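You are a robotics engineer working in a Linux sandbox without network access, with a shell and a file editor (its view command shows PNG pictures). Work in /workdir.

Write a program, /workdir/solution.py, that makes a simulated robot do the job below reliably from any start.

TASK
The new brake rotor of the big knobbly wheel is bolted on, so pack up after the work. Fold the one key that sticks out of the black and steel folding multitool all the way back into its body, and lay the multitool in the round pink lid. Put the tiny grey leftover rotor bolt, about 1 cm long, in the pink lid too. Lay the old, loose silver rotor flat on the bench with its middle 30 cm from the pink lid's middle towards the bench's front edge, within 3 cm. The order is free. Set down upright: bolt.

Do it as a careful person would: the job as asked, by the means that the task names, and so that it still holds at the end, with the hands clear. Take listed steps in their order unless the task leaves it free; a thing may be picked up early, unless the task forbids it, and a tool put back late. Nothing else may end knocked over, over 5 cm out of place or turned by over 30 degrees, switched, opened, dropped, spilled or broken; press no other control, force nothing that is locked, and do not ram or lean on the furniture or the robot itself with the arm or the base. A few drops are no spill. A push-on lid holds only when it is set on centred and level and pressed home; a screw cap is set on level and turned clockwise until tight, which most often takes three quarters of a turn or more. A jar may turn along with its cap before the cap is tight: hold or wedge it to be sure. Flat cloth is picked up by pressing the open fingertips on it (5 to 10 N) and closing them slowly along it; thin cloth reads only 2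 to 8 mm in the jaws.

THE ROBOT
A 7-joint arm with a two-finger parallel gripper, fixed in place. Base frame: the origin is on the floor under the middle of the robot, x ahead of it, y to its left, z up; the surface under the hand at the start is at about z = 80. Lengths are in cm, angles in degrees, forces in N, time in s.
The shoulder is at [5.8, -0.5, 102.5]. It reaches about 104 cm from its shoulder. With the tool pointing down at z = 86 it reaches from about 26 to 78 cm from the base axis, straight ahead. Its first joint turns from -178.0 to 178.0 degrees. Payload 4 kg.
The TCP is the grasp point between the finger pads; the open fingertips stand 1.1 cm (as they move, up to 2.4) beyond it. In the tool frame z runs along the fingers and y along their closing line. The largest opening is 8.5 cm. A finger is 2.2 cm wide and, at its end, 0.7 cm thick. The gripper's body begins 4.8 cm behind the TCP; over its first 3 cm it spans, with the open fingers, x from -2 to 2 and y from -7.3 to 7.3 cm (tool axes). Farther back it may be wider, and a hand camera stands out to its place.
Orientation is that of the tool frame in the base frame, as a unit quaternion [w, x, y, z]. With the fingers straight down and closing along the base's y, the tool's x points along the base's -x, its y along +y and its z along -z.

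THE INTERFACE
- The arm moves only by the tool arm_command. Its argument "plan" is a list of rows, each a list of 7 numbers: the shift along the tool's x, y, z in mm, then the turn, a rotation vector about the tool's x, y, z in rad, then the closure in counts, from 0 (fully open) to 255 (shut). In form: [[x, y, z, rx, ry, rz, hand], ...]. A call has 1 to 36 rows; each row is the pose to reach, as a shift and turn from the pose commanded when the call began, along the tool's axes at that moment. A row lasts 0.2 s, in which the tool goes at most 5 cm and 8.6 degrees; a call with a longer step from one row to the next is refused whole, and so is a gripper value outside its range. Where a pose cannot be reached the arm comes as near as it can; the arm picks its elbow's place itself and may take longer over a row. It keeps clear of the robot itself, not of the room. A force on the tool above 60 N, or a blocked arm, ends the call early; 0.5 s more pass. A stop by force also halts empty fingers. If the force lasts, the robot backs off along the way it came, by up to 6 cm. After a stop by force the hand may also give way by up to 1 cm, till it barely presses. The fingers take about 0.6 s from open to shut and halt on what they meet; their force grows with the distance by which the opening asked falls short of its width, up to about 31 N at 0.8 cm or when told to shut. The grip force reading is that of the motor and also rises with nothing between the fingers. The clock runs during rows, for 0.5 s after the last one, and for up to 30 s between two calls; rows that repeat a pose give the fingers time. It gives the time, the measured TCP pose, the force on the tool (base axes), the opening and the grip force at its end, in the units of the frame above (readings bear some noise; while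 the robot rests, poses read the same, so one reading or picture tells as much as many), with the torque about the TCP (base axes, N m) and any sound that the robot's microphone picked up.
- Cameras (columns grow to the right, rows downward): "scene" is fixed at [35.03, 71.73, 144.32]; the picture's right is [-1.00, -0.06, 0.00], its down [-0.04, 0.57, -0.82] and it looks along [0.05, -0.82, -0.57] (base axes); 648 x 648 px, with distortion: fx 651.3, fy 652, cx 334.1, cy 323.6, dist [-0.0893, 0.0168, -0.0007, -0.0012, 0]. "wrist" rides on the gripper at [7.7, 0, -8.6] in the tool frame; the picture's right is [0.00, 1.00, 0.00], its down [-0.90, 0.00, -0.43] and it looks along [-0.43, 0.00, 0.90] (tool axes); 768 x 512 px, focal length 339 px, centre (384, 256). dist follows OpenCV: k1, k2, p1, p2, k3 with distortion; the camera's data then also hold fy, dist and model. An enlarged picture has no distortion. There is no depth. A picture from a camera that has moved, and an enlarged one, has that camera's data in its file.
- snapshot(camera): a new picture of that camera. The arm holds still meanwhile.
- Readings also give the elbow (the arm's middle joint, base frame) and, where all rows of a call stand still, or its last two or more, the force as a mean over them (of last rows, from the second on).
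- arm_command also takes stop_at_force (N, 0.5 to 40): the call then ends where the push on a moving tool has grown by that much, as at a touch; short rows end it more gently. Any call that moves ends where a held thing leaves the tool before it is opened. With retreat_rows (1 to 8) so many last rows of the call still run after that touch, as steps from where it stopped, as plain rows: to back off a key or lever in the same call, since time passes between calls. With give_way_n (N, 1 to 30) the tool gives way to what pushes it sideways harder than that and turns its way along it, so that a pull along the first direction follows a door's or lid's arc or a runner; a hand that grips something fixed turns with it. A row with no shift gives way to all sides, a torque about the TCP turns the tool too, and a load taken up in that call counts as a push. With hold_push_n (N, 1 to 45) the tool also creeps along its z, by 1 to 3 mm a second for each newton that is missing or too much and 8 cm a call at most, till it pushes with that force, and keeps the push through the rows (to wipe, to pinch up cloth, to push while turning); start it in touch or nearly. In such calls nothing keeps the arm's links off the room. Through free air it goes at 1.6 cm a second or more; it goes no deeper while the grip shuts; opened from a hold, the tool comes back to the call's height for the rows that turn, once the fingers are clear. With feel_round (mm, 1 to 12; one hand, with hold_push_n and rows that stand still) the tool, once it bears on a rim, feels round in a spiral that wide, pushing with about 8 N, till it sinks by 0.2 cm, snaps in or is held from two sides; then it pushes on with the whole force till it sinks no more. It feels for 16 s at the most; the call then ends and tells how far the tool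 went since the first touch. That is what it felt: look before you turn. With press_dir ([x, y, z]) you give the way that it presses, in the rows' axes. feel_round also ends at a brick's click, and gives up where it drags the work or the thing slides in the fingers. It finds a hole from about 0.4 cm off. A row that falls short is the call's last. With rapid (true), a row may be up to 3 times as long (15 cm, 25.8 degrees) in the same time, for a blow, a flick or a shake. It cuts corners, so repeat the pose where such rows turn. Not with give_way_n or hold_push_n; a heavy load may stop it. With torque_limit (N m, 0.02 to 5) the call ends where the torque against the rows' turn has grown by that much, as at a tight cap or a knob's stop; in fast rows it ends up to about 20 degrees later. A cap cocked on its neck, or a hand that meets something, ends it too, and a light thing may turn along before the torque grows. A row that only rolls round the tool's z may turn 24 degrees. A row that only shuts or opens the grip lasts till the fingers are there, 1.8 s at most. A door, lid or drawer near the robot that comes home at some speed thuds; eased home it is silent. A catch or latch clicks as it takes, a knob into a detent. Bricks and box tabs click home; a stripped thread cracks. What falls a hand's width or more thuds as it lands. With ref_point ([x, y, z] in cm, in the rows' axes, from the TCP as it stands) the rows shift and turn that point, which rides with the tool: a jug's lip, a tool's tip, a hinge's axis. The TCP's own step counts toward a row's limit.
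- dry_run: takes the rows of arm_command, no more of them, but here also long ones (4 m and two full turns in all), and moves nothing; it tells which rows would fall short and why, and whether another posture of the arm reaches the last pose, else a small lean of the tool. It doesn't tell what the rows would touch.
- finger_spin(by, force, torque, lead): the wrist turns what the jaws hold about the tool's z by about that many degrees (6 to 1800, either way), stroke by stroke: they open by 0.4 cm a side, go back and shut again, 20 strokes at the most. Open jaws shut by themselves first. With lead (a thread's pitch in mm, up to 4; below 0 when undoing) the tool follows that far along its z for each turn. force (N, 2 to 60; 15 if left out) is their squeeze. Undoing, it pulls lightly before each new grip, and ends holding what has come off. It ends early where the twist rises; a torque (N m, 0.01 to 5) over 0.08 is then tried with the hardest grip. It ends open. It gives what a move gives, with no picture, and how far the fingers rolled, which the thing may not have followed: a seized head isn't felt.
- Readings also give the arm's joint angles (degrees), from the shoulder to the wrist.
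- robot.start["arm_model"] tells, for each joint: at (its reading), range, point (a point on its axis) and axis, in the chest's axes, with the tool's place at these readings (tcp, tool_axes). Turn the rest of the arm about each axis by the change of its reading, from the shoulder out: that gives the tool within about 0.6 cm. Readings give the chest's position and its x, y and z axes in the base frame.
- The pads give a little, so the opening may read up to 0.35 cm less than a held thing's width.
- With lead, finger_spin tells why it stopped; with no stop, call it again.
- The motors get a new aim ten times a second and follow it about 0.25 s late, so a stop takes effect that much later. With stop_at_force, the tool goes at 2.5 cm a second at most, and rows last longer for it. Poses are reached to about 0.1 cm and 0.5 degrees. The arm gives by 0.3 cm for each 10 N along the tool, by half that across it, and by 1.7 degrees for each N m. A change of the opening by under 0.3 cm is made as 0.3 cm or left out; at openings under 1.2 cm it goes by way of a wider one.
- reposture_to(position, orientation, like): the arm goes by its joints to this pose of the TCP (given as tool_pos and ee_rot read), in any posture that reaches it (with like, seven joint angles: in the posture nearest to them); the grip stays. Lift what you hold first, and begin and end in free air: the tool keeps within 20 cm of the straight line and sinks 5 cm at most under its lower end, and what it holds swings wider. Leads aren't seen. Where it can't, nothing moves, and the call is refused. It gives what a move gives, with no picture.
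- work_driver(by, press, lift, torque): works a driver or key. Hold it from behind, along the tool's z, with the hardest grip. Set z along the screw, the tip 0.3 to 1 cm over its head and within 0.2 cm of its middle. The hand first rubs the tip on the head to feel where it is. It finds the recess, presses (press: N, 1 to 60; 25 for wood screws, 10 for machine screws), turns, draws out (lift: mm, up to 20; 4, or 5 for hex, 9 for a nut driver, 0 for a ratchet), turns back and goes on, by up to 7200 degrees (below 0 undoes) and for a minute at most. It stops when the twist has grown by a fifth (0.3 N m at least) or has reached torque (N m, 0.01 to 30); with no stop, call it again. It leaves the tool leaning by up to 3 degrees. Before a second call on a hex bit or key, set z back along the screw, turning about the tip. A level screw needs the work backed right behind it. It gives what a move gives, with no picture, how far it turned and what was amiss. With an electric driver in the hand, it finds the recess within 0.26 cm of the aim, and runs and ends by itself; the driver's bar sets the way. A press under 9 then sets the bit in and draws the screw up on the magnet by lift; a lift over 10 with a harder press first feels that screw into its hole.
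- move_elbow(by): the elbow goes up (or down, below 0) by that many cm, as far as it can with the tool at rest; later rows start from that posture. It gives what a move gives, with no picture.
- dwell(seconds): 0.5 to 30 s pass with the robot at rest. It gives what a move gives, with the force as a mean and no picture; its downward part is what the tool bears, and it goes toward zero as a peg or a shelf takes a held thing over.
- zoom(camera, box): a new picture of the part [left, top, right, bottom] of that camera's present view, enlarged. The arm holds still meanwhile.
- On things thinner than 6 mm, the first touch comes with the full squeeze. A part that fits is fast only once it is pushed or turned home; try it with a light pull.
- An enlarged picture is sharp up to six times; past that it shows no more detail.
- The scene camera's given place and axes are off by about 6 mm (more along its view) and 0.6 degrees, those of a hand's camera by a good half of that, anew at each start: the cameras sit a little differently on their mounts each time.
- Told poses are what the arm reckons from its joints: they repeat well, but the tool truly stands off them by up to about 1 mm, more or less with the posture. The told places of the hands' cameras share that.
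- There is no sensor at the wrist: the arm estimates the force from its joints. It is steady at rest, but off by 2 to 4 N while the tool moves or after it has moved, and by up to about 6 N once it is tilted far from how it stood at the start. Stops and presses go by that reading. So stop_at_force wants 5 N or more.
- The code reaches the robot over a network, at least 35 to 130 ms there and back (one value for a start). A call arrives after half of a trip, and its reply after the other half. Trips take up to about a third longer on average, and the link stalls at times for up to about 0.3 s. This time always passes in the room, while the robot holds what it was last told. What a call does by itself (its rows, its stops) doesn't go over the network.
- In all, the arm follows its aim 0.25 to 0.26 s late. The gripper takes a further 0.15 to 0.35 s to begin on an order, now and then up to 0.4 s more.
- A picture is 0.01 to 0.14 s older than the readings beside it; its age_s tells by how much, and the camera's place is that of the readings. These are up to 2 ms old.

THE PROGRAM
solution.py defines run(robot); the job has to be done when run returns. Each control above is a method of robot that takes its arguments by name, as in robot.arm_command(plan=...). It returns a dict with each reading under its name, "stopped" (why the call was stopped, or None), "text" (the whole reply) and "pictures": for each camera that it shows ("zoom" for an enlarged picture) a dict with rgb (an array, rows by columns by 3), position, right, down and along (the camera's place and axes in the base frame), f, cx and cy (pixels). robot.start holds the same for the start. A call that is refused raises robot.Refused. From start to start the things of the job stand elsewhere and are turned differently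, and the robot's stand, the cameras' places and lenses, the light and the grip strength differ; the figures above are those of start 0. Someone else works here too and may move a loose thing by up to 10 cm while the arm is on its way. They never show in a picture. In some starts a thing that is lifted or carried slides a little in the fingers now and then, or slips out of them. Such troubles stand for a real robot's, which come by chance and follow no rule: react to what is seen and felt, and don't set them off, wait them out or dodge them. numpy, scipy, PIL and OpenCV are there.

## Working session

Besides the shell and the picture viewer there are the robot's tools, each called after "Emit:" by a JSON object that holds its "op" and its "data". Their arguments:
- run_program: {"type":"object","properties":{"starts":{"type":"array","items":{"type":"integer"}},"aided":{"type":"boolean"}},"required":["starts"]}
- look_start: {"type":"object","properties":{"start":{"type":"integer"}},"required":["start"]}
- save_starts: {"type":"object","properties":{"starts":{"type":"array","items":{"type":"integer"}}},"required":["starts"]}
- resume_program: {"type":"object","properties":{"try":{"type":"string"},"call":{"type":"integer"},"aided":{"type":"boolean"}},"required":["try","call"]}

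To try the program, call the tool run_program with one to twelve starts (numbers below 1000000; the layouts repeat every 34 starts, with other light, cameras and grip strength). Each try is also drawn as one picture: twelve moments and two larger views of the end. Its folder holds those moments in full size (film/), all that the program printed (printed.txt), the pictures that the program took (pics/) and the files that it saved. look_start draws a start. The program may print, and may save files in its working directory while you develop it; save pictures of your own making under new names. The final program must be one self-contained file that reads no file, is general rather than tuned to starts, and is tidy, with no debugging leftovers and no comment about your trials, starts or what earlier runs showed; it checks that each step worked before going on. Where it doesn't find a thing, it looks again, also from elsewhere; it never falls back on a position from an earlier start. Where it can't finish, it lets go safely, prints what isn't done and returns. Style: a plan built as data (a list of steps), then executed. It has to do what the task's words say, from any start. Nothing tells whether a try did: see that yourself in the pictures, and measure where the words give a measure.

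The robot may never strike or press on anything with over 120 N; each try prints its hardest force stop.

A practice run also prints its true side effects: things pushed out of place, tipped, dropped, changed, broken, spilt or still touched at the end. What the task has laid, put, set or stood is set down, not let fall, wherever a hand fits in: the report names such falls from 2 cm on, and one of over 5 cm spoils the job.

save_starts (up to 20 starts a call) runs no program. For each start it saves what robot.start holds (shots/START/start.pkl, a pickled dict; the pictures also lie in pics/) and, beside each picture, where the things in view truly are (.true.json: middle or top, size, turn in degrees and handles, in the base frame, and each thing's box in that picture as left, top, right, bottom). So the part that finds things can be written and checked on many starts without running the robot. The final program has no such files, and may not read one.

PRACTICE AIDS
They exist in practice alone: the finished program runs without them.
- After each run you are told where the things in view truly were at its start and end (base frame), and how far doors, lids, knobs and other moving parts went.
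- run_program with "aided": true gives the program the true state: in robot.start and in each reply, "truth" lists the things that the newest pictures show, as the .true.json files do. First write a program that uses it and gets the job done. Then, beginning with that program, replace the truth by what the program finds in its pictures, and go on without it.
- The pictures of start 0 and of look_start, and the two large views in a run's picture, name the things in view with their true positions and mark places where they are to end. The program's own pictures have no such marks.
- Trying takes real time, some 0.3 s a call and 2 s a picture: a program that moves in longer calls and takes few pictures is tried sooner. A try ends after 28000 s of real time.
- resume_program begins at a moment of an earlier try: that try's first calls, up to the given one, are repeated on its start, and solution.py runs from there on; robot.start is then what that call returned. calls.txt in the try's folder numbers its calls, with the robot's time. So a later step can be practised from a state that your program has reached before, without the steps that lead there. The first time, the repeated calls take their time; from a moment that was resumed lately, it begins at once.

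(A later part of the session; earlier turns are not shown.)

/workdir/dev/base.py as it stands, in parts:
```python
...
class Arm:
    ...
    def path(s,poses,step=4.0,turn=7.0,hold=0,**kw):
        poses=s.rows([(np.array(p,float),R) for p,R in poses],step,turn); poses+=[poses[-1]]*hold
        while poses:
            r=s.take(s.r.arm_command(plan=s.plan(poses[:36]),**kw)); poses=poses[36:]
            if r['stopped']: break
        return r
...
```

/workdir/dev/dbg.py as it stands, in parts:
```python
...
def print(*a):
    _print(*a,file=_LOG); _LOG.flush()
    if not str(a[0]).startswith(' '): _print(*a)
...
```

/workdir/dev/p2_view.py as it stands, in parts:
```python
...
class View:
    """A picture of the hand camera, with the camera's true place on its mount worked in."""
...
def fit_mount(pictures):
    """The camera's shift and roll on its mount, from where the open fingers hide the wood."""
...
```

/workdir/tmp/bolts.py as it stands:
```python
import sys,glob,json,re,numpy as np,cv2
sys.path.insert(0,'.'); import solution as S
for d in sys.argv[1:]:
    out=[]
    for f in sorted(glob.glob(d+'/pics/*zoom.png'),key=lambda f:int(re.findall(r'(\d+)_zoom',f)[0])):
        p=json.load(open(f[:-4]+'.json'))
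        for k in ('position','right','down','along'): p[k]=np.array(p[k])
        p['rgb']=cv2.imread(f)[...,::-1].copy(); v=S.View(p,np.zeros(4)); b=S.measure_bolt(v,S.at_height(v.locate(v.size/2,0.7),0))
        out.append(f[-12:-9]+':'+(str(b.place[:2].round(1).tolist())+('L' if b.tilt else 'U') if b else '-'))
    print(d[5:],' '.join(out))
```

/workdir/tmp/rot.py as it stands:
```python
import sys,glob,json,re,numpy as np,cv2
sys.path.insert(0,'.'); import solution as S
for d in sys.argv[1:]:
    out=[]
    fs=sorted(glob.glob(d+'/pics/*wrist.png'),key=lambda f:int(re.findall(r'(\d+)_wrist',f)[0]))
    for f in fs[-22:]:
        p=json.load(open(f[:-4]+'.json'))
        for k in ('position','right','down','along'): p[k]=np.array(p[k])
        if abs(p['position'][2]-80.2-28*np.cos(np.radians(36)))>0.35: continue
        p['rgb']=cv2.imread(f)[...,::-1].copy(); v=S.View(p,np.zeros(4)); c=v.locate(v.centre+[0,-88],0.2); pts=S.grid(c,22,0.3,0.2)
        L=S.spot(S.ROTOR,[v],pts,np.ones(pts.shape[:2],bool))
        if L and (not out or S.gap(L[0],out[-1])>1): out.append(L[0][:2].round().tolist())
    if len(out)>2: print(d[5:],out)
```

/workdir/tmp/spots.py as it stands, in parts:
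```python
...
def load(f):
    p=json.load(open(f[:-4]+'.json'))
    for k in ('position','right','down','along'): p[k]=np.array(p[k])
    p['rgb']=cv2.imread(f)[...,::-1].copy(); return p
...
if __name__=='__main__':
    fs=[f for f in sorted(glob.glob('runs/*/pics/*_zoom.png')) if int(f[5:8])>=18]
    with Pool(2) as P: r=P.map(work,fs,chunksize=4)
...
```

Emit:
{"op": "run_program", "data": {"starts": [306009,316778,327558,338338,349118,359898,370678,381457,392236,403015,413794,424573]}}

```text
start 306009: the program ran to its end; ended at 282 s after 165 calls; force stops 0; side effects: none; picture: runs/042_start306009/film.png
truly, at the start (base frame, cm): star key middle [44.2, 18.3, 81.4], turned to 152.0 degrees (shut 0.0, open 180.0); folding multitool middle [47.2, 21.6, 80.7], turned -143.0 degrees; pink lid top [77.3, 38.1, 80.2], turned -45.0 degrees; spare bolt middle [55.2, 14.9, 80.5], turned -25.0 degrees; slotted brake rotor middle [35.3, 63.7, 80.1], turned -45.0 degrees; front bench boards top [31.8, 38.9, 80.0], turned -45.0 degrees; three millimetre key middle [44.8, 21.5, 80.7], turned to -0.0 degrees (shut 0.0, open 180.0); cross-head key middle [45.6, 20.7, 80.7], turned to -0.0 degrees (shut 0.0, open 180.0); four millimetre key middle [47.9, 23.2, 80.7], turned to -0.0 degrees (shut 0.0, open 180.0); five millimetre key middle [48.3, 22.1, 80.7], turned to -0.0 degrees (shut 0.0, open 180.0); thinnest hex key middle [49.7, 21.8, 80.7], turned to -0.0 degrees (shut 0.0, open 180.0)
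truly, at the end (base frame, cm): star key middle [75.4, 39.5, 80.9], turned to 0.2 degrees (shut 0.0, open 180.0); folding multitool middle [76.7, 40.7, 80.9], turned -165.0 degrees; pink lid top [77.3, 38.1, 80.2], turned -45.0 degrees; spare bolt middle [78.1, 34.7, 80.7], turned -16.0 degrees; slotted brake rotor middle [56.3, 16.9, 80.1], turned -41.0 degrees; front bench boards top [31.8, 38.9, 80.0], turned -45.0 degrees
truly, parts that move: star key turns from 0 (shut) to 180 (open) degrees: 152 at the start, 0.2 to 152.1 on the way, 0.2 at the end; three millimetre key turns from 0 (shut) to 180 (open) degrees: -0 at the start, -0 to -0 on the way, -0 at the end; cross-head key turns from 0 (shut) to 180 (open) degrees: -0 at the start, -0 to -0 on the way, -0 at the end; four millimetre key turns from 0 (shut) to 180 (open) degrees: -0 at the start, -0 to -0 on the way, -0 at the end; five millimetre key turns from 0 (shut) to 180 (open) degrees: -0 at the start, -0 to -0 on the way, -0 at the end; thinnest hex key turns from 0 (shut) to 180 (open) degrees: -0 at the start, -0 to -0 on the way, -0 at the end; pliers handle turns from 0 (shut) to 32 (open) degrees: 0 at the start, 0 to 0 on the way, 0 at the end; mountain bike axle turns from 0 (shut) to 360 (open) degrees: -0 at the start, -0 to -0 on the way, -0 at the end
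All done.

start 316778: the program ran to its end; ended at 308 s after 173 calls; force stops 0; side effects: none; picture: runs/042_start316778/film.png
truly, at the start (base frame, cm): star key middle [38.6, 1.9, 81.4], turned to 152.0 degrees (shut 0.0, open 180.0); folding multitool middle [35.7, -1.5, 80.7], turned 39.0 degrees; pink lid top [76.6, -32.8, 80.2], turned -90.0 degrees; spare bolt middle [43.0, -32.2, 80.5], turned 29.0 degrees; slotted brake rotor middle [65.0, 15.0, 80.1], turned -90.0 degrees; front bench boards top [45.0, 0.0, 80.0], turned -90.0 degrees; three millimetre key middle [38.0, -1.3, 80.7], turned to -0.0 degrees (shut 0.0, open 180.0); four millimetre key middle [35.0, -3.1, 80.7], turned to -0.0 degrees (shut 0.0, open 180.0); cross-head key middle [37.2, -0.6, 80.7], turned to -0.0 degrees (shut 0.0, open 180.0); five millimetre key middle [34.6, -2.1, 80.7], turned to -0.0 degrees (shut 0.0, open 180.0); thinnest hex key middle [33.2, -1.8, 80.7], turned to -0.0 degrees (shut 0.0, open 180.0); wavy brake rotor middle [88.4, -0.2, 117.3], turned -88.0 degrees
truly, at the end (base frame, cm): star key middle [76.3, -30.5, 80.9], turned to 0.4 degrees (shut 0.0, open 180.0); folding multitool middle [78.1, -30.9, 80.9], turned 142.0 degrees; pink lid top [76.5, -32.8, 80.2], turned -90.0 degrees; spare bolt middle [74.4, -35.6, 80.7], turned 43.0 degrees; slotted brake rotor middle [46.4, -32.9, 80.1], turned -86.0 degrees; front bench boards top [45.0, 0.0, 80.0], turned -90.0 degrees
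truly, parts that move: star key turns from 0 (shut) to 180 (open) degrees: 152 at the start, 0.4 to 152.1 on the way, 0.4 at the end; three millimetre key turns from 0 (shut) to 180 (open) degrees: -0 at the start, -0 to -0 on the way, -0 at the end; four millimetre key turns from 0 (shut) to 180 (open) degrees: -0 at the start, -0 to -0 on the way, -0 at the end; cross-head key turns from 0 (shut) to 180 (open) degrees: -0 at the start, -0 to -0 on the way, -0 at the end; five millimetre key turns from 0 (shut) to 180 (open) degrees: -0 at the start, -0 to -0 on the way, -0 at the end; thinnest hex key turns from 0 (shut) to 180 (open) degrees: -0 at the start, -0 to -0 on the way, -0 at the end; mountain bike axle turns from 0 (shut) to 360 (open) degrees: -0 at the start, -0 to -0 on the way, -0 at the end; wheel cassette turns from 0 (shut) to 360 (open) degrees: 0 at the start, 0 to 0 on the way, 0 at the end
Working on 'the key is folded into the multitool': it slipped out of the fingers.
All done.

start 327558: the program ran to its end; ended at 285 s after 159 calls; force stops 0; side effects: none; picture: runs/042_start327558/film.png
truly, at the start (base frame, cm): star key middle [40.1, 40.4, 81.4], turned to 152.0 degrees (shut 0.0, open 180.0); folding multitool middle [38.0, 44.4, 80.7], turned -71.0 degrees; pink lid top [77.3, 38.1, 80.2], turned -45.0 degrees; spare bolt middle [51.8, 13.4, 80.5], turned -115.0 degrees; slotted brake rotor middle [35.3, 63.7, 80.1], turned -45.0 degrees; front bench boards top [31.8, 38.9, 80.0], turned -45.0 degrees; three millimetre key middle [37.3, 42.1, 80.7], turned to -0.0 degrees (shut 0.0, open 180.0); cross-head key middle [38.3, 42.6, 80.7], turned to -0.0 degrees (shut 0.0, open 180.0); five millimetre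 key middle [37.8, 45.6, 80.7], turned to -0.0 degrees (shut 0.0, open 180.0); four millimetre key middle [36.7, 45.6, 80.7], turned to -0.0 degrees (shut 0.0, open 180.0); thinnest hex key middle [38.5, 46.8, 80.7], turned to -0.0 degrees (shut 0.0, open 180.0)
truly, at the end (base frame, cm): star key middle [75.4, 39.2, 80.9], turned to 0.9 degrees (shut 0.0, open 180.0); folding multitool middle [76.7, 40.4, 80.9], turned -165.0 degrees; pink lid top [77.3, 38.0, 80.2], turned -45.0 degrees; spare bolt middle [78.3, 34.8, 80.7], turned -105.0 degrees; slotted brake rotor middle [56.0, 16.9, 80.1], turned -41.0 degrees; front bench boards top [31.8, 38.9, 80.0], turned -45.0 degrees
truly, parts that move: star key turns from 0 (shut) to 180 (open) degrees: 152 at the start, 0.9 to 152 on the way, 0.9 at the end; three millimetre key turns from 0 (shut) to 180 (open) degrees: -0 at the start, -0 to -0 on the way, -0 at the end; cross-head key turns from 0 (shut) to 180 (open) degrees: -0 at the start, -0 to -0 on the way, -0 at the end; five millimetre key turns from 0 (shut) to 180 (open) degrees: -0 at the start, -0 to -0 on the way, -0 at the end; four millimetre key turns from 0 (shut) to 180 (open) degrees: -0 at the start, -0 to -0 on the way, -0 at the end; thinnest hex key turns from 0 (shut) to 180 (open) degrees: -0 at the start, -0 to -0 on the way, -0 at the end; pliers handle turns from 0 (shut) to 32 (open) degrees: 0 at the start, 0 to 0 on the way, 0 at the end; inner race turns from 0 (shut) to 360 (open) degrees: 0 at the start, 0 to 0 on the way, 0 at the end
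All done.

start 338338: the program ran to its end; ended at 399 s after 217 calls; force stops 0; side effects: none; picture: runs/042_start338338/film.png
truly, at the start (base frame, cm): star key middle [50.7, 27.1, 81.4], turned to 152.0 degrees (shut 0.0, open 180.0); folding multitool middle [47.1, 29.7, 80.7], turned -46.0 degrees; pink lid top [77.3, 38.1, 80.2], turned -45.0 degrees; spare bolt middle [49.6, 11.9, 80.5], turned -124.0 degrees; slotted brake rotor middle [35.8, 63.0, 80.1], turned 133.0 degrees; front bench boards top [31.8, 38.9, 80.0], turned -45.0 degrees; three millimetre key middle [47.4, 27.4, 80.7], turned to -0.0 degrees (shut 0.0, open 180.0); cross-head key middle [48.1, 28.3, 80.7], turned to -0.0 degrees (shut 0.0, open 180.0); four millimetre key middle [45.4, 30.3, 80.7], turned to -0.0 degrees (shut 0.0, open 180.0); five millimetre key middle [46.4, 30.8, 80.7], turned to -0.0 degrees (shut 0.0, open 180.0); thinnest hex key middle [46.6, 32.2, 80.7], turned to -0.0 degrees (shut 0.0, open 180.0); pink tub lid middle [77.3, 38.1, 80.6], turned -45.0 degrees
truly, at the end (base frame, cm): star key middle [75.3, 39.2, 80.9], turned to 0.5 degrees (shut 0.0, open 180.0); folding multitool middle [76.7, 40.4, 80.9], turned -165.0 degrees; pink lid top [77.2, 38.0, 80.2], turned -45.0 degrees; spare bolt middle [78.1, 34.4, 80.7], turned 114.0 degrees; slotted brake rotor middle [56.1, 16.9, 80.1], turned 139.0 degrees; front bench boards top [31.8, 38.9, 80.0], turned -45.0 degrees
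truly, parts that move: star key turns from 0 (shut) to 180 (open) degrees: 152 at the start, 0.5 to 152.2 on the way, 0.5 at the end; three millimetre key turns from 0 (shut) to 180 (open) degrees: -0 at the start, -0 to -0 on the way, -0 at the end; cross-head key turns from 0 (shut) to 180 (open) degrees: -0 at the start, -0 to -0 on the way, -0 at the end; four millimetre key turns from 0 (shut) to 180 (open) degrees: -0 at the start, -0 to -0 on the way, -0 at the end; five millimetre key turns from 0 (shut) to 180 (open) degrees: -0 at the start, -0 to -0 on the way, -0 at the end; thinnest hex key turns from 0 (shut) to 180 (open) degrees: -0 at the start, -0 to -0 on the way, -0 at the end; pliers handle turns from 0 (shut) to 32 (open) degrees: 0 at the start, 0 to 0 on the way, 0 at the end; mountain bike axle turns from 0 (shut) to 360 (open) degrees: -0 at the start, -0 to -0 on the way, -0 at the end
Working on 'the bolt stands in the lid': the fingers missed it and read 0.0 cm.
All done.

start 349118: the program ran to its end; ended at 287 s after 158 calls; force stops 0; side effects: none; picture: runs/042_start349118/film.png
truly, at the start (base frame, cm): star key middle [28.8, 34.1, 81.4], turned to 152.0 degrees (shut 0.0, open 180.0); folding multitool middle [24.3, 34.5, 80.7], turned -15.0 degrees; pink lid top [73.8, 34.5, 80.2], turned -45.0 degrees; spare bolt middle [37.9, 27.0, 80.5], turned 0.0 degrees; slotted brake rotor middle [31.8, 60.1, 80.1], turned -45.0 degrees; front bench boards top [28.3, 35.4, 80.0], turned -45.0 degrees; three millimetre key middle [25.8, 32.7, 80.7], turned to -0.0 degrees (shut 0.0, open 180.0); cross-head key middle [25.9, 33.8, 80.7], turned to -0.0 degrees (shut 0.0, open 180.0); four millimetre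 key middle [22.6, 34.1, 80.7], turned to -0.0 degrees (shut 0.0, open 180.0); five millimetre key middle [23.2, 35.1, 80.7], turned to -0.0 degrees (shut 0.0, open 180.0); thinnest hex key middle [22.6, 36.4, 80.7], turned to -0.0 degrees (shut 0.0, open 180.0)
truly, at the end (base frame, cm): star key middle [71.8, 35.7, 80.9], turned to 0.7 degrees (shut 0.0, open 180.0); folding multitool middle [73.2, 36.9, 80.9], turned -166.0 degrees; pink lid top [73.7, 34.5, 80.2], turned -45.0 degrees; spare bolt middle [74.4, 30.8, 80.7], turned -16.0 degrees; slotted brake rotor middle [52.7, 13.1, 80.1], turned -54.0 degrees; front bench boards top [28.3, 35.4, 80.0], turned -45.0 degrees
truly, parts that move: star key turns from 0 (shut) to 180 (open) degrees: 152 at the start, 0.7 to 152.1 on the way, 0.7 at the end; three millimetre key turns from 0 (shut) to 180 (open) degrees: -0 at the start, -0 to -0 on the way, -0 at the end; cross-head key turns from 0 (shut) to 180 (open) degrees: -0 at the start, -0 to -0 on the way, -0 at the end; four millimetre key turns from 0 (shut) to 180 (open) degrees: -0 at the start, -0 to -0 on the way, -0 at the end; five millimetre key turns from 0 (shut) to 180 (open) degrees: -0 at the start, -0 to -0 on the way, -0 at the end; thinnest hex key turns from 0 (shut) to 180 (open) degrees: -0 at the start, -0 to -0 on the way, -0 at the end; pliers handle turns from 0 (shut) to 32 (open) degrees: 0 at the start, 0 to 0 on the way, 0 at the end; inner race turns from 0 (shut) to 360 (open) degrees: 0 at the start, 0 to 0 on the way, 0 at the end
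All done.

start 359898: the program ran to its end; ended at 319 s after 172 calls; force stops 0; side effects: none; picture: runs/042_start359898/film.png
truly, at the start (base frame, cm): star key middle [46.0, -24.6, 81.4], turned to 152.0 degrees (shut 0.0, open 180.0); folding multitool middle [48.5, -20.9, 80.7], turned -135.0 degrees; pink lid top [71.6, -27.8, 80.2], turned -90.0 degrees; spare bolt middle [33.6, -34.6, 80.5], turned -26.0 degrees; slotted brake rotor middle [58.4, 21.0, 80.1], turned 23.0 degrees; front bench boards top [40.0, 5.0, 80.0], turned -90.0 degrees; four millimetre key middle [49.0, -19.2, 80.7], turned to -0.0 degrees (shut 0.0, open 180.0); thinnest hex key middle [51.0, -20.3, 80.7], turned to -0.0 degrees (shut 0.0, open 180.0); five millimetre key middle [49.6, -20.2, 80.7], turned to -0.0 degrees (shut 0.0, open 180.0); three millimetre key middle [46.2, -21.3, 80.7], turned to -0.0 degrees (shut 0.0, open 180.0); cross-head key middle [47.1, -22.0, 80.7], turned to -0.0 degrees (shut 0.0, open 180.0); pink tub lid middle [71.6, -27.8, 80.6], turned -90.0 degrees; rotor bolt middle [83.1, 3.8, 115.3], turned -88.0 degrees; rotor bolt middle [83.6, 2.7, 117.1], turned -88.0 degrees; rotor bolt middle [83.0, 6.0, 115.4], turned -88.0 degrees; wavy brake rotor middle [83.4, 4.9, 117.3], turned -88.0 degrees
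truly, at the end (base frame, cm): star key middle [71.6, -25.3, 80.9], turned to 0.2 degrees (shut 0.0, open 180.0); folding multitool middle [73.4, -25.6, 80.9], turned 145.0 degrees; pink lid top [71.5, -27.8, 80.2], turned -90.0 degrees; spare bolt middle [69.5, -30.7, 80.7], turned -1.0 degrees; slotted brake rotor middle [41.6, -27.7, 80.1], turned 26.0 degrees; front bench boards top [40.0, 5.0, 80.0], turned -90.0 degrees; cross-head key middle [72.2, -24.4, 80.9], turned to -0.0 degrees (shut 0.0, open 180.0); pink tub lid middle [71.5, -27.8, 80.6], turned -90.0 degrees; three millimetre key middle [72.6, -23.4, 80.9], turned to -0.0 degrees (shut 0.0, open 180.0)
truly, parts that move: star key turns from 0 (shut) to 180 (open) degrees: 152 at the start, 0.2 to 152.2 on the way, 0.2 at the end; four millimetre key turns from 0 (shut) to 180 (open) degrees: -0 at the start, -0 to -0 on the way, -0 at the end; thinnest hex key turns from 0 (shut) to 180 (open) degrees: -0 at the start, -0 to -0 on the way, -0 at the end; five millimetre key turns from 0 (shut) to 180 (open) degrees: -0 at the start, -0 to -0 on the way, -0 at the end; three millimetre key turns from 0 (shut) to 180 (open) degrees: -0 at the start, -0 to -0 on the way, -0 at the end; cross-head key turns from 0 (shut) to 180 (open) degrees: -0 at the start, -0 to -0 on the way, -0 at the end; mountain bike axle turns from 0 (shut) to 360 (open) degrees: -0 at the start, -0 to -0 on the way, -0 at the end; wheel cassette turns from 0 (shut) to 360 (open) degrees: 0 at the start, 0 to 0 on the way, 0 at the end
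All done.

start 370678: the program ran to its end; ended at 274 s after 153 calls; force stops 0; side effects: none; picture: runs/042_start370678/film.png
truly, at the start (base frame, cm): star key middle [39.1, 43.3, 81.4], turned to 152.0 degrees (shut 0.0, open 180.0); folding multitool middle [43.2, 41.4, 80.7], turned 144.0 degrees; pink lid top [73.8, 34.5, 80.2], turned -45.0 degrees; spare bolt middle [56.5, 21.9, 80.5], turned 116.0 degrees; slotted brake rotor middle [30.2, 61.0, 80.1], turned -49.0 degrees; front bench boards top [28.3, 35.4, 80.0], turned -45.0 degrees; cross-head key middle [41.9, 42.6, 80.7], turned to -0.0 degrees (shut 0.0, open 180.0); three millimetre key middle [42.4, 43.6, 80.7], turned to -0.0 degrees (shut 0.0, open 180.0); five millimetre key middle [44.1, 40.4, 80.7], turned to -0.0 degrees (shut 0.0, open 180.0); thinnest hex key middle [44.2, 39.0, 80.7], turned to -0.0 degrees (shut 0.0, open 180.0)
truly, at the end (base frame, cm): star key middle [72.0, 36.1, 80.9], turned to 0.9 degrees (shut 0.0, open 180.0); folding multitool middle [73.4, 37.3, 80.9], turned -166.0 degrees; pink lid top [73.7, 34.5, 80.2], turned -45.0 degrees; spare bolt middle [74.6, 31.0, 80.7], turned 117.0 degrees; slotted brake rotor middle [52.3, 13.3, 80.1], turned -53.0 degrees; front bench boards top [28.3, 35.4, 80.0], turned -45.0 degrees
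truly, parts that move: star key turns from 0 (shut) to 180 (open) degrees: 152 at the start, 0.9 to 152.1 on the way, 0.9 at the end; cross-head key turns from 0 (shut) to 180 (open) degrees: -0 at the start, -0 to -0 on the way, -0 at the end; three millimetre key turns from 0 (shut) to 180 (open) degrees: -0 at the start, -0 to -0 on the way, -0 at the end; five millimetre key turns from 0 (shut) to 180 (open) degrees: -0 at the start, -0 to -0 on the way, -0 at the end; thinnest hex key turns from 0 (shut) to 180 (open) degrees: -0 at the start, -0 to -0 on the way, -0 at the end; four millimetre key turns from 0 (shut) to 180 (open) degrees: -0 at the start, -0 to -0 on the way, -0 at the end; pliers handle turns from 0 (shut) to 32 (open) degrees: 0 at the start, 0 to 0 on the way, 0 at the end; inner race turns from 0 (shut) to 360 (open) degrees: 0 at the start, 0 to 0 on the way, 0 at the end
All done.

start 381457: the program ran to its end; ended at 457 s after 241 calls; force stops 0; side effects: none; picture: runs/042_start381457/film.png
truly, at the start (base frame, cm): star key middle [39.5, 33.5, 81.4], turned to 152.0 degrees (shut 0.0, open 180.0); folding multitool middle [35.8, 30.9, 80.7], turned 25.0 degrees; pink lid top [73.8, 34.5, 80.2], turned -45.0 degrees; spare bolt middle [53.0, 10.3, 80.5], turned -70.0 degrees; slotted brake rotor middle [32.6, 59.2, 80.1], turned -38.0 degrees; front bench boards top [28.3, 35.4, 80.0], turned -45.0 degrees; thinnest hex key middle [33.3, 31.2, 80.7], turned to -0.0 degrees (shut 0.0, open 180.0); five millimetre key middle [34.6, 30.6, 80.7], turned to -0.0 degrees (shut 0.0, open 180.0); four millimetre key middle [34.8, 29.5, 80.7], turned to -0.0 degrees (shut 0.0, open 180.0); cross-head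 key middle [37.5, 31.4, 80.7], turned to -0.0 degrees (shut 0.0, open 180.0); three millimetre key middle [38.2, 30.5, 80.7], turned to -0.0 degrees (shut 0.0, open 180.0)
truly, at the end (base frame, cm): star key middle [72.0, 35.7, 80.9], turned to 0.1 degrees (shut 0.0, open 180.0); folding multitool middle [73.4, 36.9, 80.9], turned -165.0 degrees; pink lid top [73.9, 34.4, 80.2], turned -44.0 degrees; spare bolt middle [74.8, 30.9, 80.7], turned -150.0 degrees; slotted brake rotor middle [52.9, 13.1, 80.1], turned -41.0 degrees; front bench boards top [28.3, 35.4, 80.0], turned -45.0 degrees
truly, parts that move: star key turns from 0 (shut) to 180 (open) degrees: 152 at the start, 0.1 to 152.1 on the way, 0.1 at the end; thinnest hex key turns from 0 (shut) to 180 (open) degrees: -0 at the start, -0 to -0 on the way, -0 at the end; five millimetre key turns from 0 (shut) to 180 (open) degrees: -0 at the start, -0 to -0 on the way, -0 at the end; four millimetre key turns from 0 (shut) to 180 (open) degrees: -0 at the start, -0 to -0 on the way, -0 at the end; cross-head key turns from 0 (shut) to 180 (open) degrees: -0 at the start, -0 to -0 on the way, -0 at the end; three millimetre key turns from 0 (shut) to 180 (open) degrees: -0 at the start, -0 to -0 on the way, -0 at the end; pliers handle turns from 0 (shut) to 32 (open) degrees: 0 at the start, 0 to 0 on the way, 0 at the end; inner race turns from 0 (shut) to 360 (open) degrees: 0 at the start, 0 to 0 on the way, 0 at the end
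Working on 'the bolt stands in the lid': it slipped out of the fingers.
Working on 'the bolt stands in the lid': the fingers missed it and read 0.0 cm.
All done.

start 392236: the program ran to its end; ended at 284 s after 156 calls; force stops 0; side effects: none; picture: runs/042_start392236/film.png
truly, at the start (base frame, cm): star key middle [60.3, 14.8, 81.4], turned to 152.0 degrees (shut 0.0, open 180.0); folding multitool middle [56.5, 17.2, 80.7], turned -43.0 degrees; pink lid top [80.9, 34.5, 80.2], turned -45.0 degrees; spare bolt middle [47.4, 30.5, 80.5], turned -85.0 degrees; slotted brake rotor middle [38.9, 60.1, 80.1], turned -45.0 degrees; front bench boards top [35.3, 35.4, 80.0], turned -45.0 degrees; three millimetre key middle [57.0, 14.9, 80.7], turned to -0.0 degrees (shut 0.0, open 180.0); cross-head key middle [57.6, 15.8, 80.7], turned to -0.0 degrees (shut 0.0, open 180.0); four millimetre key middle [54.8, 17.7, 80.7], turned to -0.0 degrees (shut 0.0, open 180.0); five millimetre key middle [55.8, 18.3, 80.7], turned to -0.0 degrees (shut 0.0, open 180.0); thinnest hex key middle [55.8, 19.7, 80.7], turned to -0.0 degrees (shut 0.0, open 180.0)
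truly, at the end (base frame, cm): star key middle [79.0, 35.9, 80.9], turned to 0.4 degrees (shut 0.0, open 180.0); folding multitool middle [80.4, 37.0, 80.9], turned -169.0 degrees; pink lid top [80.8, 34.5, 80.2], turned -45.0 degrees; spare bolt middle [81.2, 31.0, 80.7], turned -99.0 degrees; slotted brake rotor middle [59.5, 13.4, 80.1], turned -41.0 degrees; front bench boards top [35.3, 35.4, 80.0], turned -45.0 degrees
truly, parts that move: star key turns from 0 (shut) to 180 (open) degrees: 152 at the start, 0.4 to 152.1 on the way, 0.4 at the end; three millimetre key turns from 0 (shut) to 180 (open) degrees: -0 at the start, -0 to -0 on the way, -0 at the end; cross-head key turns from 0 (shut) to 180 (open) degrees: -0 at the start, -0 to -0 on the way, -0 at the end; four millimetre key turns from 0 (shut) to 180 (open) degrees: -0 at the start, -0 to -0 on the way, -0 at the end; five millimetre key turns from 0 (shut) to 180 (open) degrees: -0 at the start, -0 to -0 on the way, -0 at the end; thinnest hex key turns from 0 (shut) to 180 (open) degrees: -0 at the start, -0 to -0 on the way, -0 at the end; pliers handle turns from 0 (shut) to 32 (open) degrees: 0 at the start, 0 to 0 on the way, 0 at the end; mountain bike axle turns from 0 (shut) to 360 (open) degrees: -0 at the start, -0 to -0 on the way, -0 at the end
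All done.

start 403015: the program ran to its end; ended at 457 s after 253 calls; force stops 0; side effects: none; picture: runs/042_start403015/film.png
truly, at the start (base frame, cm): star key middle [56.1, 23.5, 81.4], turned to 152.0 degrees (shut 0.0, open 180.0); folding multitool middle [51.6, 23.8, 80.7], turned -14.0 degrees; pink lid top [77.3, 31.0, 80.2], turned -45.0 degrees; spare bolt middle [41.0, 21.2, 80.5], turned 40.0 degrees; slotted brake rotor middle [35.3, 56.6, 80.1], turned -45.0 degrees; front bench boards top [31.8, 31.8, 80.0], turned -45.0 degrees; thinnest hex key middle [49.9, 25.6, 80.7], turned to -0.0 degrees (shut 0.0, open 180.0); five millimetre key middle [50.5, 24.4, 80.7], turned to -0.0 degrees (shut 0.0, open 180.0); four millimetre key middle [49.9, 23.4, 80.7], turned to -0.0 degrees (shut 0.0, open 180.0); cross-head key middle [53.2, 23.1, 80.7], turned to -0.0 degrees (shut 0.0, open 180.0); three millimetre key middle [53.1, 22.0, 80.7], turned to -0.0 degrees (shut 0.0, open 180.0); wavy brake rotor middle [62.6, 62.4, 117.3], turned -43.0 degrees; mountain bike wheel middle [64.6, 64.5, 116.5], turned -43.0 degrees
truly, at the end (base frame, cm): star key middle [75.7, 32.5, 80.9], turned to 0.6 degrees (shut 0.0, open 180.0); folding multitool middle [77.1, 33.6, 80.9], turned -169.0 degrees; pink lid top [77.3, 31.0, 80.2], turned -45.0 degrees; spare bolt middle [78.0, 27.4, 80.7], turned 84.0 degrees; slotted brake rotor middle [56.2, 9.8, 80.1], turned -40.0 degrees; front bench boards top [31.8, 31.8, 80.0], turned -45.0 degrees
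truly, parts that move: star key turns from 0 (shut) to 180 (open) degrees: 152 at the start, 0.6 to 152 on the way, 0.6 at the end; thinnest hex key turns from 0 (shut) to 180 (open) degrees: -0 at the start, -0 to -0 on the way, -0 at the end; five millimetre key turns from 0 (shut) to 180 (open) degrees: -0 at the start, -0 to -0 on the way, -0 at the end; four millimetre key turns from 0 (shut) to 180 (open) degrees: -0 at the start, -0 to -0 on the way, -0 at the end; cross-head key turns from 0 (shut) to 180 (open) degrees: -0 at the start, -0 to -0 on the way, -0 at the end; three millimetre key turns from 0 (shut) to 180 (open) degrees: -0 at the start, -0 to -0 on the way, -0 at the end; pliers handle turns from 0 (shut) to 32 (open) degrees: 0 at the start, 0 to 0 on the way, 0 at the end
Working on 'the key is folded into the multitool': it slipped out of the fingers.
Working on 'the bolt stands in the lid': it slipped out of the fingers.
Working on 'the bolt stands in the lid': the fingers missed it and read 0.0 cm.
Working on 'the bolt stands in the lid': it slipped out of the fingers.
All done.

start 413794: the program ran to its end; ended at 350 s after 197 calls; force stops 0; side effects: none; picture: runs/042_start413794/film.png
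truly, at the start (base frame, cm): star key middle [59.7, 25.2, 81.4], turned to 152.0 degrees (shut 0.0, open 180.0); folding multitool middle [56.9, 21.7, 80.7], turned 41.0 degrees; pink lid top [73.8, 34.5, 80.2], turned -45.0 degrees; spare bolt middle [40.5, 20.3, 80.5], turned -80.0 degrees; slotted brake rotor middle [31.8, 60.1, 80.1], turned -45.0 degrees; front bench boards top [28.3, 35.4, 80.0], turned -45.0 degrees; four millimetre key middle [56.3, 20.1, 80.7], turned to -0.0 degrees (shut 0.0, open 180.0); five millimetre key middle [55.8, 21.1, 80.7], turned to -0.0 degrees (shut 0.0, open 180.0); thinnest hex key middle [54.4, 21.3, 80.7], turned to -0.0 degrees (shut 0.0, open 180.0); three millimetre key middle [59.3, 22.0, 80.7], turned to -0.0 degrees (shut 0.0, open 180.0); cross-head key middle [58.4, 22.7, 80.7], turned to -0.0 degrees (shut 0.0, open 180.0); pink rag middle [85.9, 5.5, 81.4], its own corners [[75.5, 16.2, 80.3], [91.5, -3.0, 80.3], [94.7, -6.0, 80.6], [89.3, 18.2, 80.5]], 38% lying open
truly, at the end (base frame, cm): star key middle [72.0, 35.8, 80.9], turned to -0.0 degrees (shut 0.0, open 180.0); folding multitool middle [73.4, 36.9, 80.9], turned -166.0 degrees; pink lid top [73.8, 34.5, 80.2], turned -45.0 degrees; spare bolt middle [74.8, 31.0, 80.7], turned -87.0 degrees; slotted brake rotor middle [52.5, 13.5, 80.1], turned -41.0 degrees; front bench boards top [28.3, 35.4, 80.0], turned -45.0 degrees
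truly, parts that move: star key turns from 0 (shut) to 180 (open) degrees: 152 at the start, -0 to 152.1 on the way, -0 at the end; four millimetre key turns from 0 (shut) to 180 (open) degrees: -0 at the start, -0 to -0 on the way, -0 at the end; five millimetre key turns from 0 (shut) to 180 (open) degrees: -0 at the start, -0 to -0 on the way, -0 at the end; thinnest hex key turns from 0 (shut) to 180 (open) degrees: -0 at the start, -0 to -0 on the way, -0 at the end; three millimetre key turns from 0 (shut) to 180 (open) degrees: -0 at the start, -0 to -0 on the way, -0 at the end; cross-head key turns from 0 (shut) to 180 (open) degrees: -0 at the start, -0 to -0 on the way, -0 at the end; pliers handle turns from 0 (shut) to 32 (open) degrees: 0 at the start, 0 to 0 on the way, 0 at the end; inner race turns from 0 (shut) to 360 (open) degrees: 0 at the start, 0 to 0 on the way, 0 at the end
All done.

start 424573: the program ran to its end; ended at 275 s after 151 calls; force stops 0; side effects: none; picture: runs/042_start424573/film.png
truly, at the start (base frame, cm): star key middle [35.6, -23.9, 81.4], turned to 152.0 degrees (shut 0.0, open 180.0); folding multitool middle [31.7, -26.1, 80.7], turned 19.0 degrees; pink lid top [71.6, -27.8, 80.2], turned -90.0 degrees; spare bolt middle [45.7, -37.1, 80.5], turned -129.0 degrees; slotted brake rotor middle [60.0, 20.0, 80.1], turned -90.0 degrees; front bench boards top [40.0, 5.0, 80.0], turned -90.0 degrees; three millimetre key middle [34.0, -26.7, 80.7], turned to -0.0 degrees (shut 0.0, open 180.0); cross-head key middle [33.5, -25.8, 80.7], turned to -0.0 degrees (shut 0.0, open 180.0); five millimetre key middle [30.4, -26.3, 80.7], turned to -0.0 degrees (shut 0.0, open 180.0); four millimetre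 key middle [30.5, -27.4, 80.7], turned to -0.0 degrees (shut 0.0, open 180.0); thinnest hex key middle [29.2, -25.5, 80.7], turned to -0.0 degrees (shut 0.0, open 180.0); pink tub lid middle [71.6, -27.8, 80.6], turned -90.0 degrees; combination pliers middle [76.1, -40.7, 80.5], turned -173.0 degrees; pliers handle middle [75.8, -42.5, 80.5], turned to 0.0 degrees (shut 0.0, open 32.0); pink rag middle [59.6, -56.9, 81.4], its own corners [[59.9, -41.9, 80.3], [57.5, -66.9, 80.3], [57.7, -71.2, 80.6], [71.0, -50.3, 80.5]], 38% lying open; cable adjuster middle [82.0, -25.0, 80.4], turned 132.0 degrees
truly, at the end (base frame, cm): star key middle [71.3, -25.5, 80.9], turned to 0.8 degrees (shut 0.0, open 180.0); folding multitool middle [73.1, -25.8, 80.9], turned 144.0 degrees; pink lid top [71.6, -27.8, 80.2], turned -90.0 degrees; spare bolt middle [69.4, -30.7, 80.7], turned -111.0 degrees; slotted brake rotor middle [41.7, -27.9, 80.1], turned -86.0 degrees; front bench boards top [40.0, 5.0, 80.0], turned -90.0 degrees; cross-head key middle [71.9, -24.5, 80.9], turned to -0.0 degrees (shut 0.0, open 180.0); pink tub lid middle [71.6, -27.8, 80.6], turned -90.0 degrees; three millimetre key middle [72.4, -23.6, 80.9], turned to -0.0 degrees (shut 0.0, open 180.0)
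truly, parts that move: star key turns from 0 (shut) to 180 (open) degrees: 152 at the start, 0.8 to 152.2 on the way, 0.8 at the end; three millimetre key turns from 0 (shut) to 180 (open) degrees: -0 at the start, -0 to -0 on the way, -0 at the end; cross-head key turns from 0 (shut) to 180 (open) degrees: -0 at the start, -0 to -0 on the way, -0 at the end; five millimetre key turns from 0 (shut) to 180 (open) degrees: -0 at the start, -0 to -0 on the way, -0 at the end; four millimetre key turns from 0 (shut) to 180 (open) degrees: -0 at the start, -0 to -0 on the way, -0 at the end; thinnest hex key turns from 0 (shut) to 180 (open) degrees: -0 at the start, -0 to -0 on the way, -0 at the end; pliers handle turns from 0 (shut) to 32 (open) degrees: 0 at the start, 0 to 0 on the way, 0 at the end; mountain bike axle turns from 0 (shut) to 360 (open) degrees: -0 at the start, -0 to -0 on the way, -0 at the end
All done.
```

```bash
cd /workdir && cat > tmp/meas42.py <<'E'
import numpy as np,glob,cv2
rows=[(306009,(77.3,38.1),(56.3,16.9),45),(316778,(76.5,-32.8),(46.4,-32.9),0),(327558,(77.3,38.0),(56.0,16.9),45),
(338338,(77.2,38.0),(56.1,16.9),45),(349118,(73.7,34.5),(52.7,13.1),45),(359898,(71.5,-27.8),(41.6,-27.7),0),
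(370678,(73.7,34.5),(52.3,13.3),45),(381457,(73.9,34.4),(52.9,13.1),45),(392236,(80.8,34.5),(59.5,13.4),45),
(403015,(77.3,31.0),(56.2,9.8),45),(413794,(73.8,34.5),(52.5,13.5),45),(424573,(71.6,-27.8),(41.7,-27.9),0)]
print([round(float(np.linalg.norm(np.array(l)-30*np.array([np.cos(np.radians(a)),np.sin(np.radians(a))])-r)),2) for s,l,r,a in rows])
def tile(z,label):
    im=cv2.imread(z);h,w=im.shape[:2]
    c=cv2.resize(im[h//2-150:h//2+150,w//2-150:w//2+150],(150,150)); cv2.putText(c,label,(3,13),0,0.42,(255,255,255),1); return c
ds=sorted(glob.glob('runs/042_*')); Z=lambda d:sorted(glob.glob(d+'/pics/*_zoom.png'))
R=[[tile(Z(d)[-1],d[-6:]+' end') for d in ds[i:i+6]] for i in (0,6)]
R+=[[tile(z,d[-6:]+' '+z[-12:-9]) for z in Z(d)] for d in ds if len(Z(d))>3]
n=max(map(len,R)); cv2.imwrite('tmp/end42.png',np.vstack([np.hstack(r+[np.zeros_like(r[0])]*(n-len(r))) for r in R]))
E
python3 tmp/meas42.py; python3 tmp/bolts.py runs/042_* | cut -c1-220; python3 tmp/rot.py runs/042_*; ls runs/042_start413794/pics | grep png | tr '\n' ' '
```

```text
[0.21, 0.14, 0.14, 0.16, 0.28, 0.14, 0.19, 0.23, 0.14, 0.11, 0.23, 0.14]
042_start306009 135:[55.1, 14.6]U 157:[78.2, 34.4]U 189:[78.2, 34.4]U
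042_start316778 148:[42.9, -32.0]U 169:[74.3, -35.5]U 198:[74.3, -35.5]U
042_start327558 130:[51.6, 13.6]U 152:[78.2, 35.1]U 183:[78.2, 35.0]U
042_start338338 122:[49.9, 11.6]U 142:[44.6, 10.3]L 168:[50.0, 18.9]L 193:[50.0, 18.9]U 217:[78.6, 34.2]U 246:[78.7, 34.2]U
042_start349118 124:[37.6, 26.9]U 148:[74.3, 30.8]U 180:[74.3, 30.8]U
042_start359898 127:[34.0, -35.1]U 152:[70.2, -30.9]U 197:[70.2, -30.9]U
042_start370678 125:[56.2, 21.7]U 147:[74.4, 30.8]U 177:[74.4, 30.8]U
042_start381457 126:[52.8, 10.3]U 147:[71.4, 27.8]L 169:[68.1, 32.9]L 195:[54.3, 24.5]L 222:[54.2, 24.4]U 244:[74.7, 30.9]U 273:[74.7, 30.9]U
042_start392236 123:[47.2, 30.5]U 145:[81.1, 31.0]U 178:[81.1, 31.1]U
042_start403015 144:[40.6, 21.4]U 164:[47.8, 23.6]L 186:[55.0, 24.2]L 209:[56.0, 24.4]L 236:[54.3, 23.9]U 258:[77.8, 27.5]U 287:[77.8, 27.5]U
042_start413794 171:[40.7, 20.4]U 192:[75.2, 31.1]U 224:[75.2, 31.1]U
042_start424573 120:[45.2, -37.3]U 142:[69.1, -31.1]U 173:[69.1, -31.1]U
042_start359898 [[59.0, 22.0], [41.0, -23.0], [42.0, -28.0]]
000_scene.png 000_wrist.png 005_wrist.png 007_wrist.png 009_wrist.png 012_wrist.png 014_wrist.png 016_wrist.png 019_wrist.png 041_wrist.png 044_wrist.png 056_wrist.png 059_wrist.png 071_wrist.png 074_wrist.png 086_wrist.png 107_wrist.png 109_wrist.png 120_wrist.png 123_wrist.png 139_wrist.png 142_wrist.png 144_wrist.png 163_wrist.png 165_wrist.png 167_wrist.png 170_wrist.png 171_zoom.png 189_wrist.png 191_wrist.png 192_zoom.png 194_wrist.png 196_wrist.png 210_wrist.png 212_wrist.png 214_wrist.png 216_wrist.png 218_wrist.png 220_wrist.png 223_wrist.png 224_zoom.png 226_wrist.png 228_wrist.png 
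```

View /workdir/tmp/end42.png

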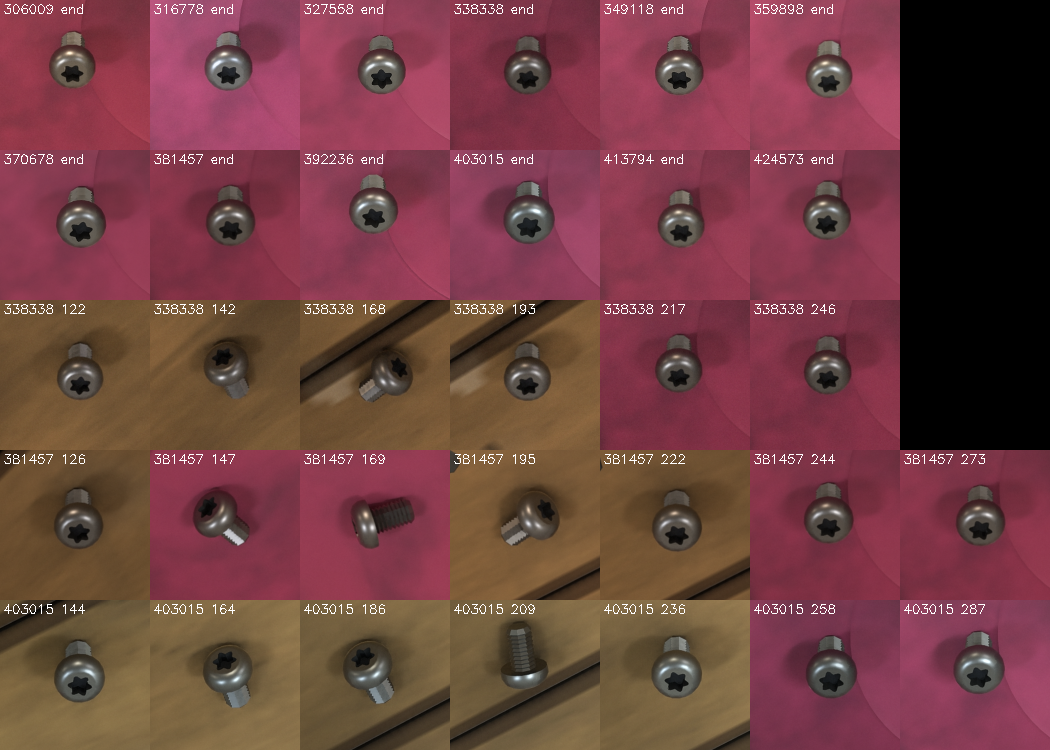

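```bash
cd /workdir && cat > tmp/k42.py <<'E'
import sys,json,numpy as np,cv2
sys.path.insert(0,'.'); import solution as S
d='runs/042_start413794/pics/'
def pic(n):
    p=json.load(open(d+n+'.json'))
    for k in ('position','right','down','along'): p[k]=np.array(p[k])
    p['rgb']=cv2.imread(d+n+'.png')[...,::-1].copy(); return p
mount=S.fit_mount([pic(f'{n:03d}_wrist') for n in (7,9,12,14,16)])
t=[]
for n in (41,44,56,59,71,74,86,107,109,120,123,139):
    p=pic(f'{n:03d}_wrist'); v=S.View(p,mount)
    im=cv2.resize(p['rgb'][:300,184:584,::-1],(300,225)); cv2.putText(im,str(n),(4,16),0,0.6,(255,255,255),2); t.append(im)
cv2.imwrite('tmp/k42.png',np.vstack([np.hstack(t[i:i+4]) for i in (0,4,8)]))
E
python3 tmp/k42.py
```

```text
(no output)
```

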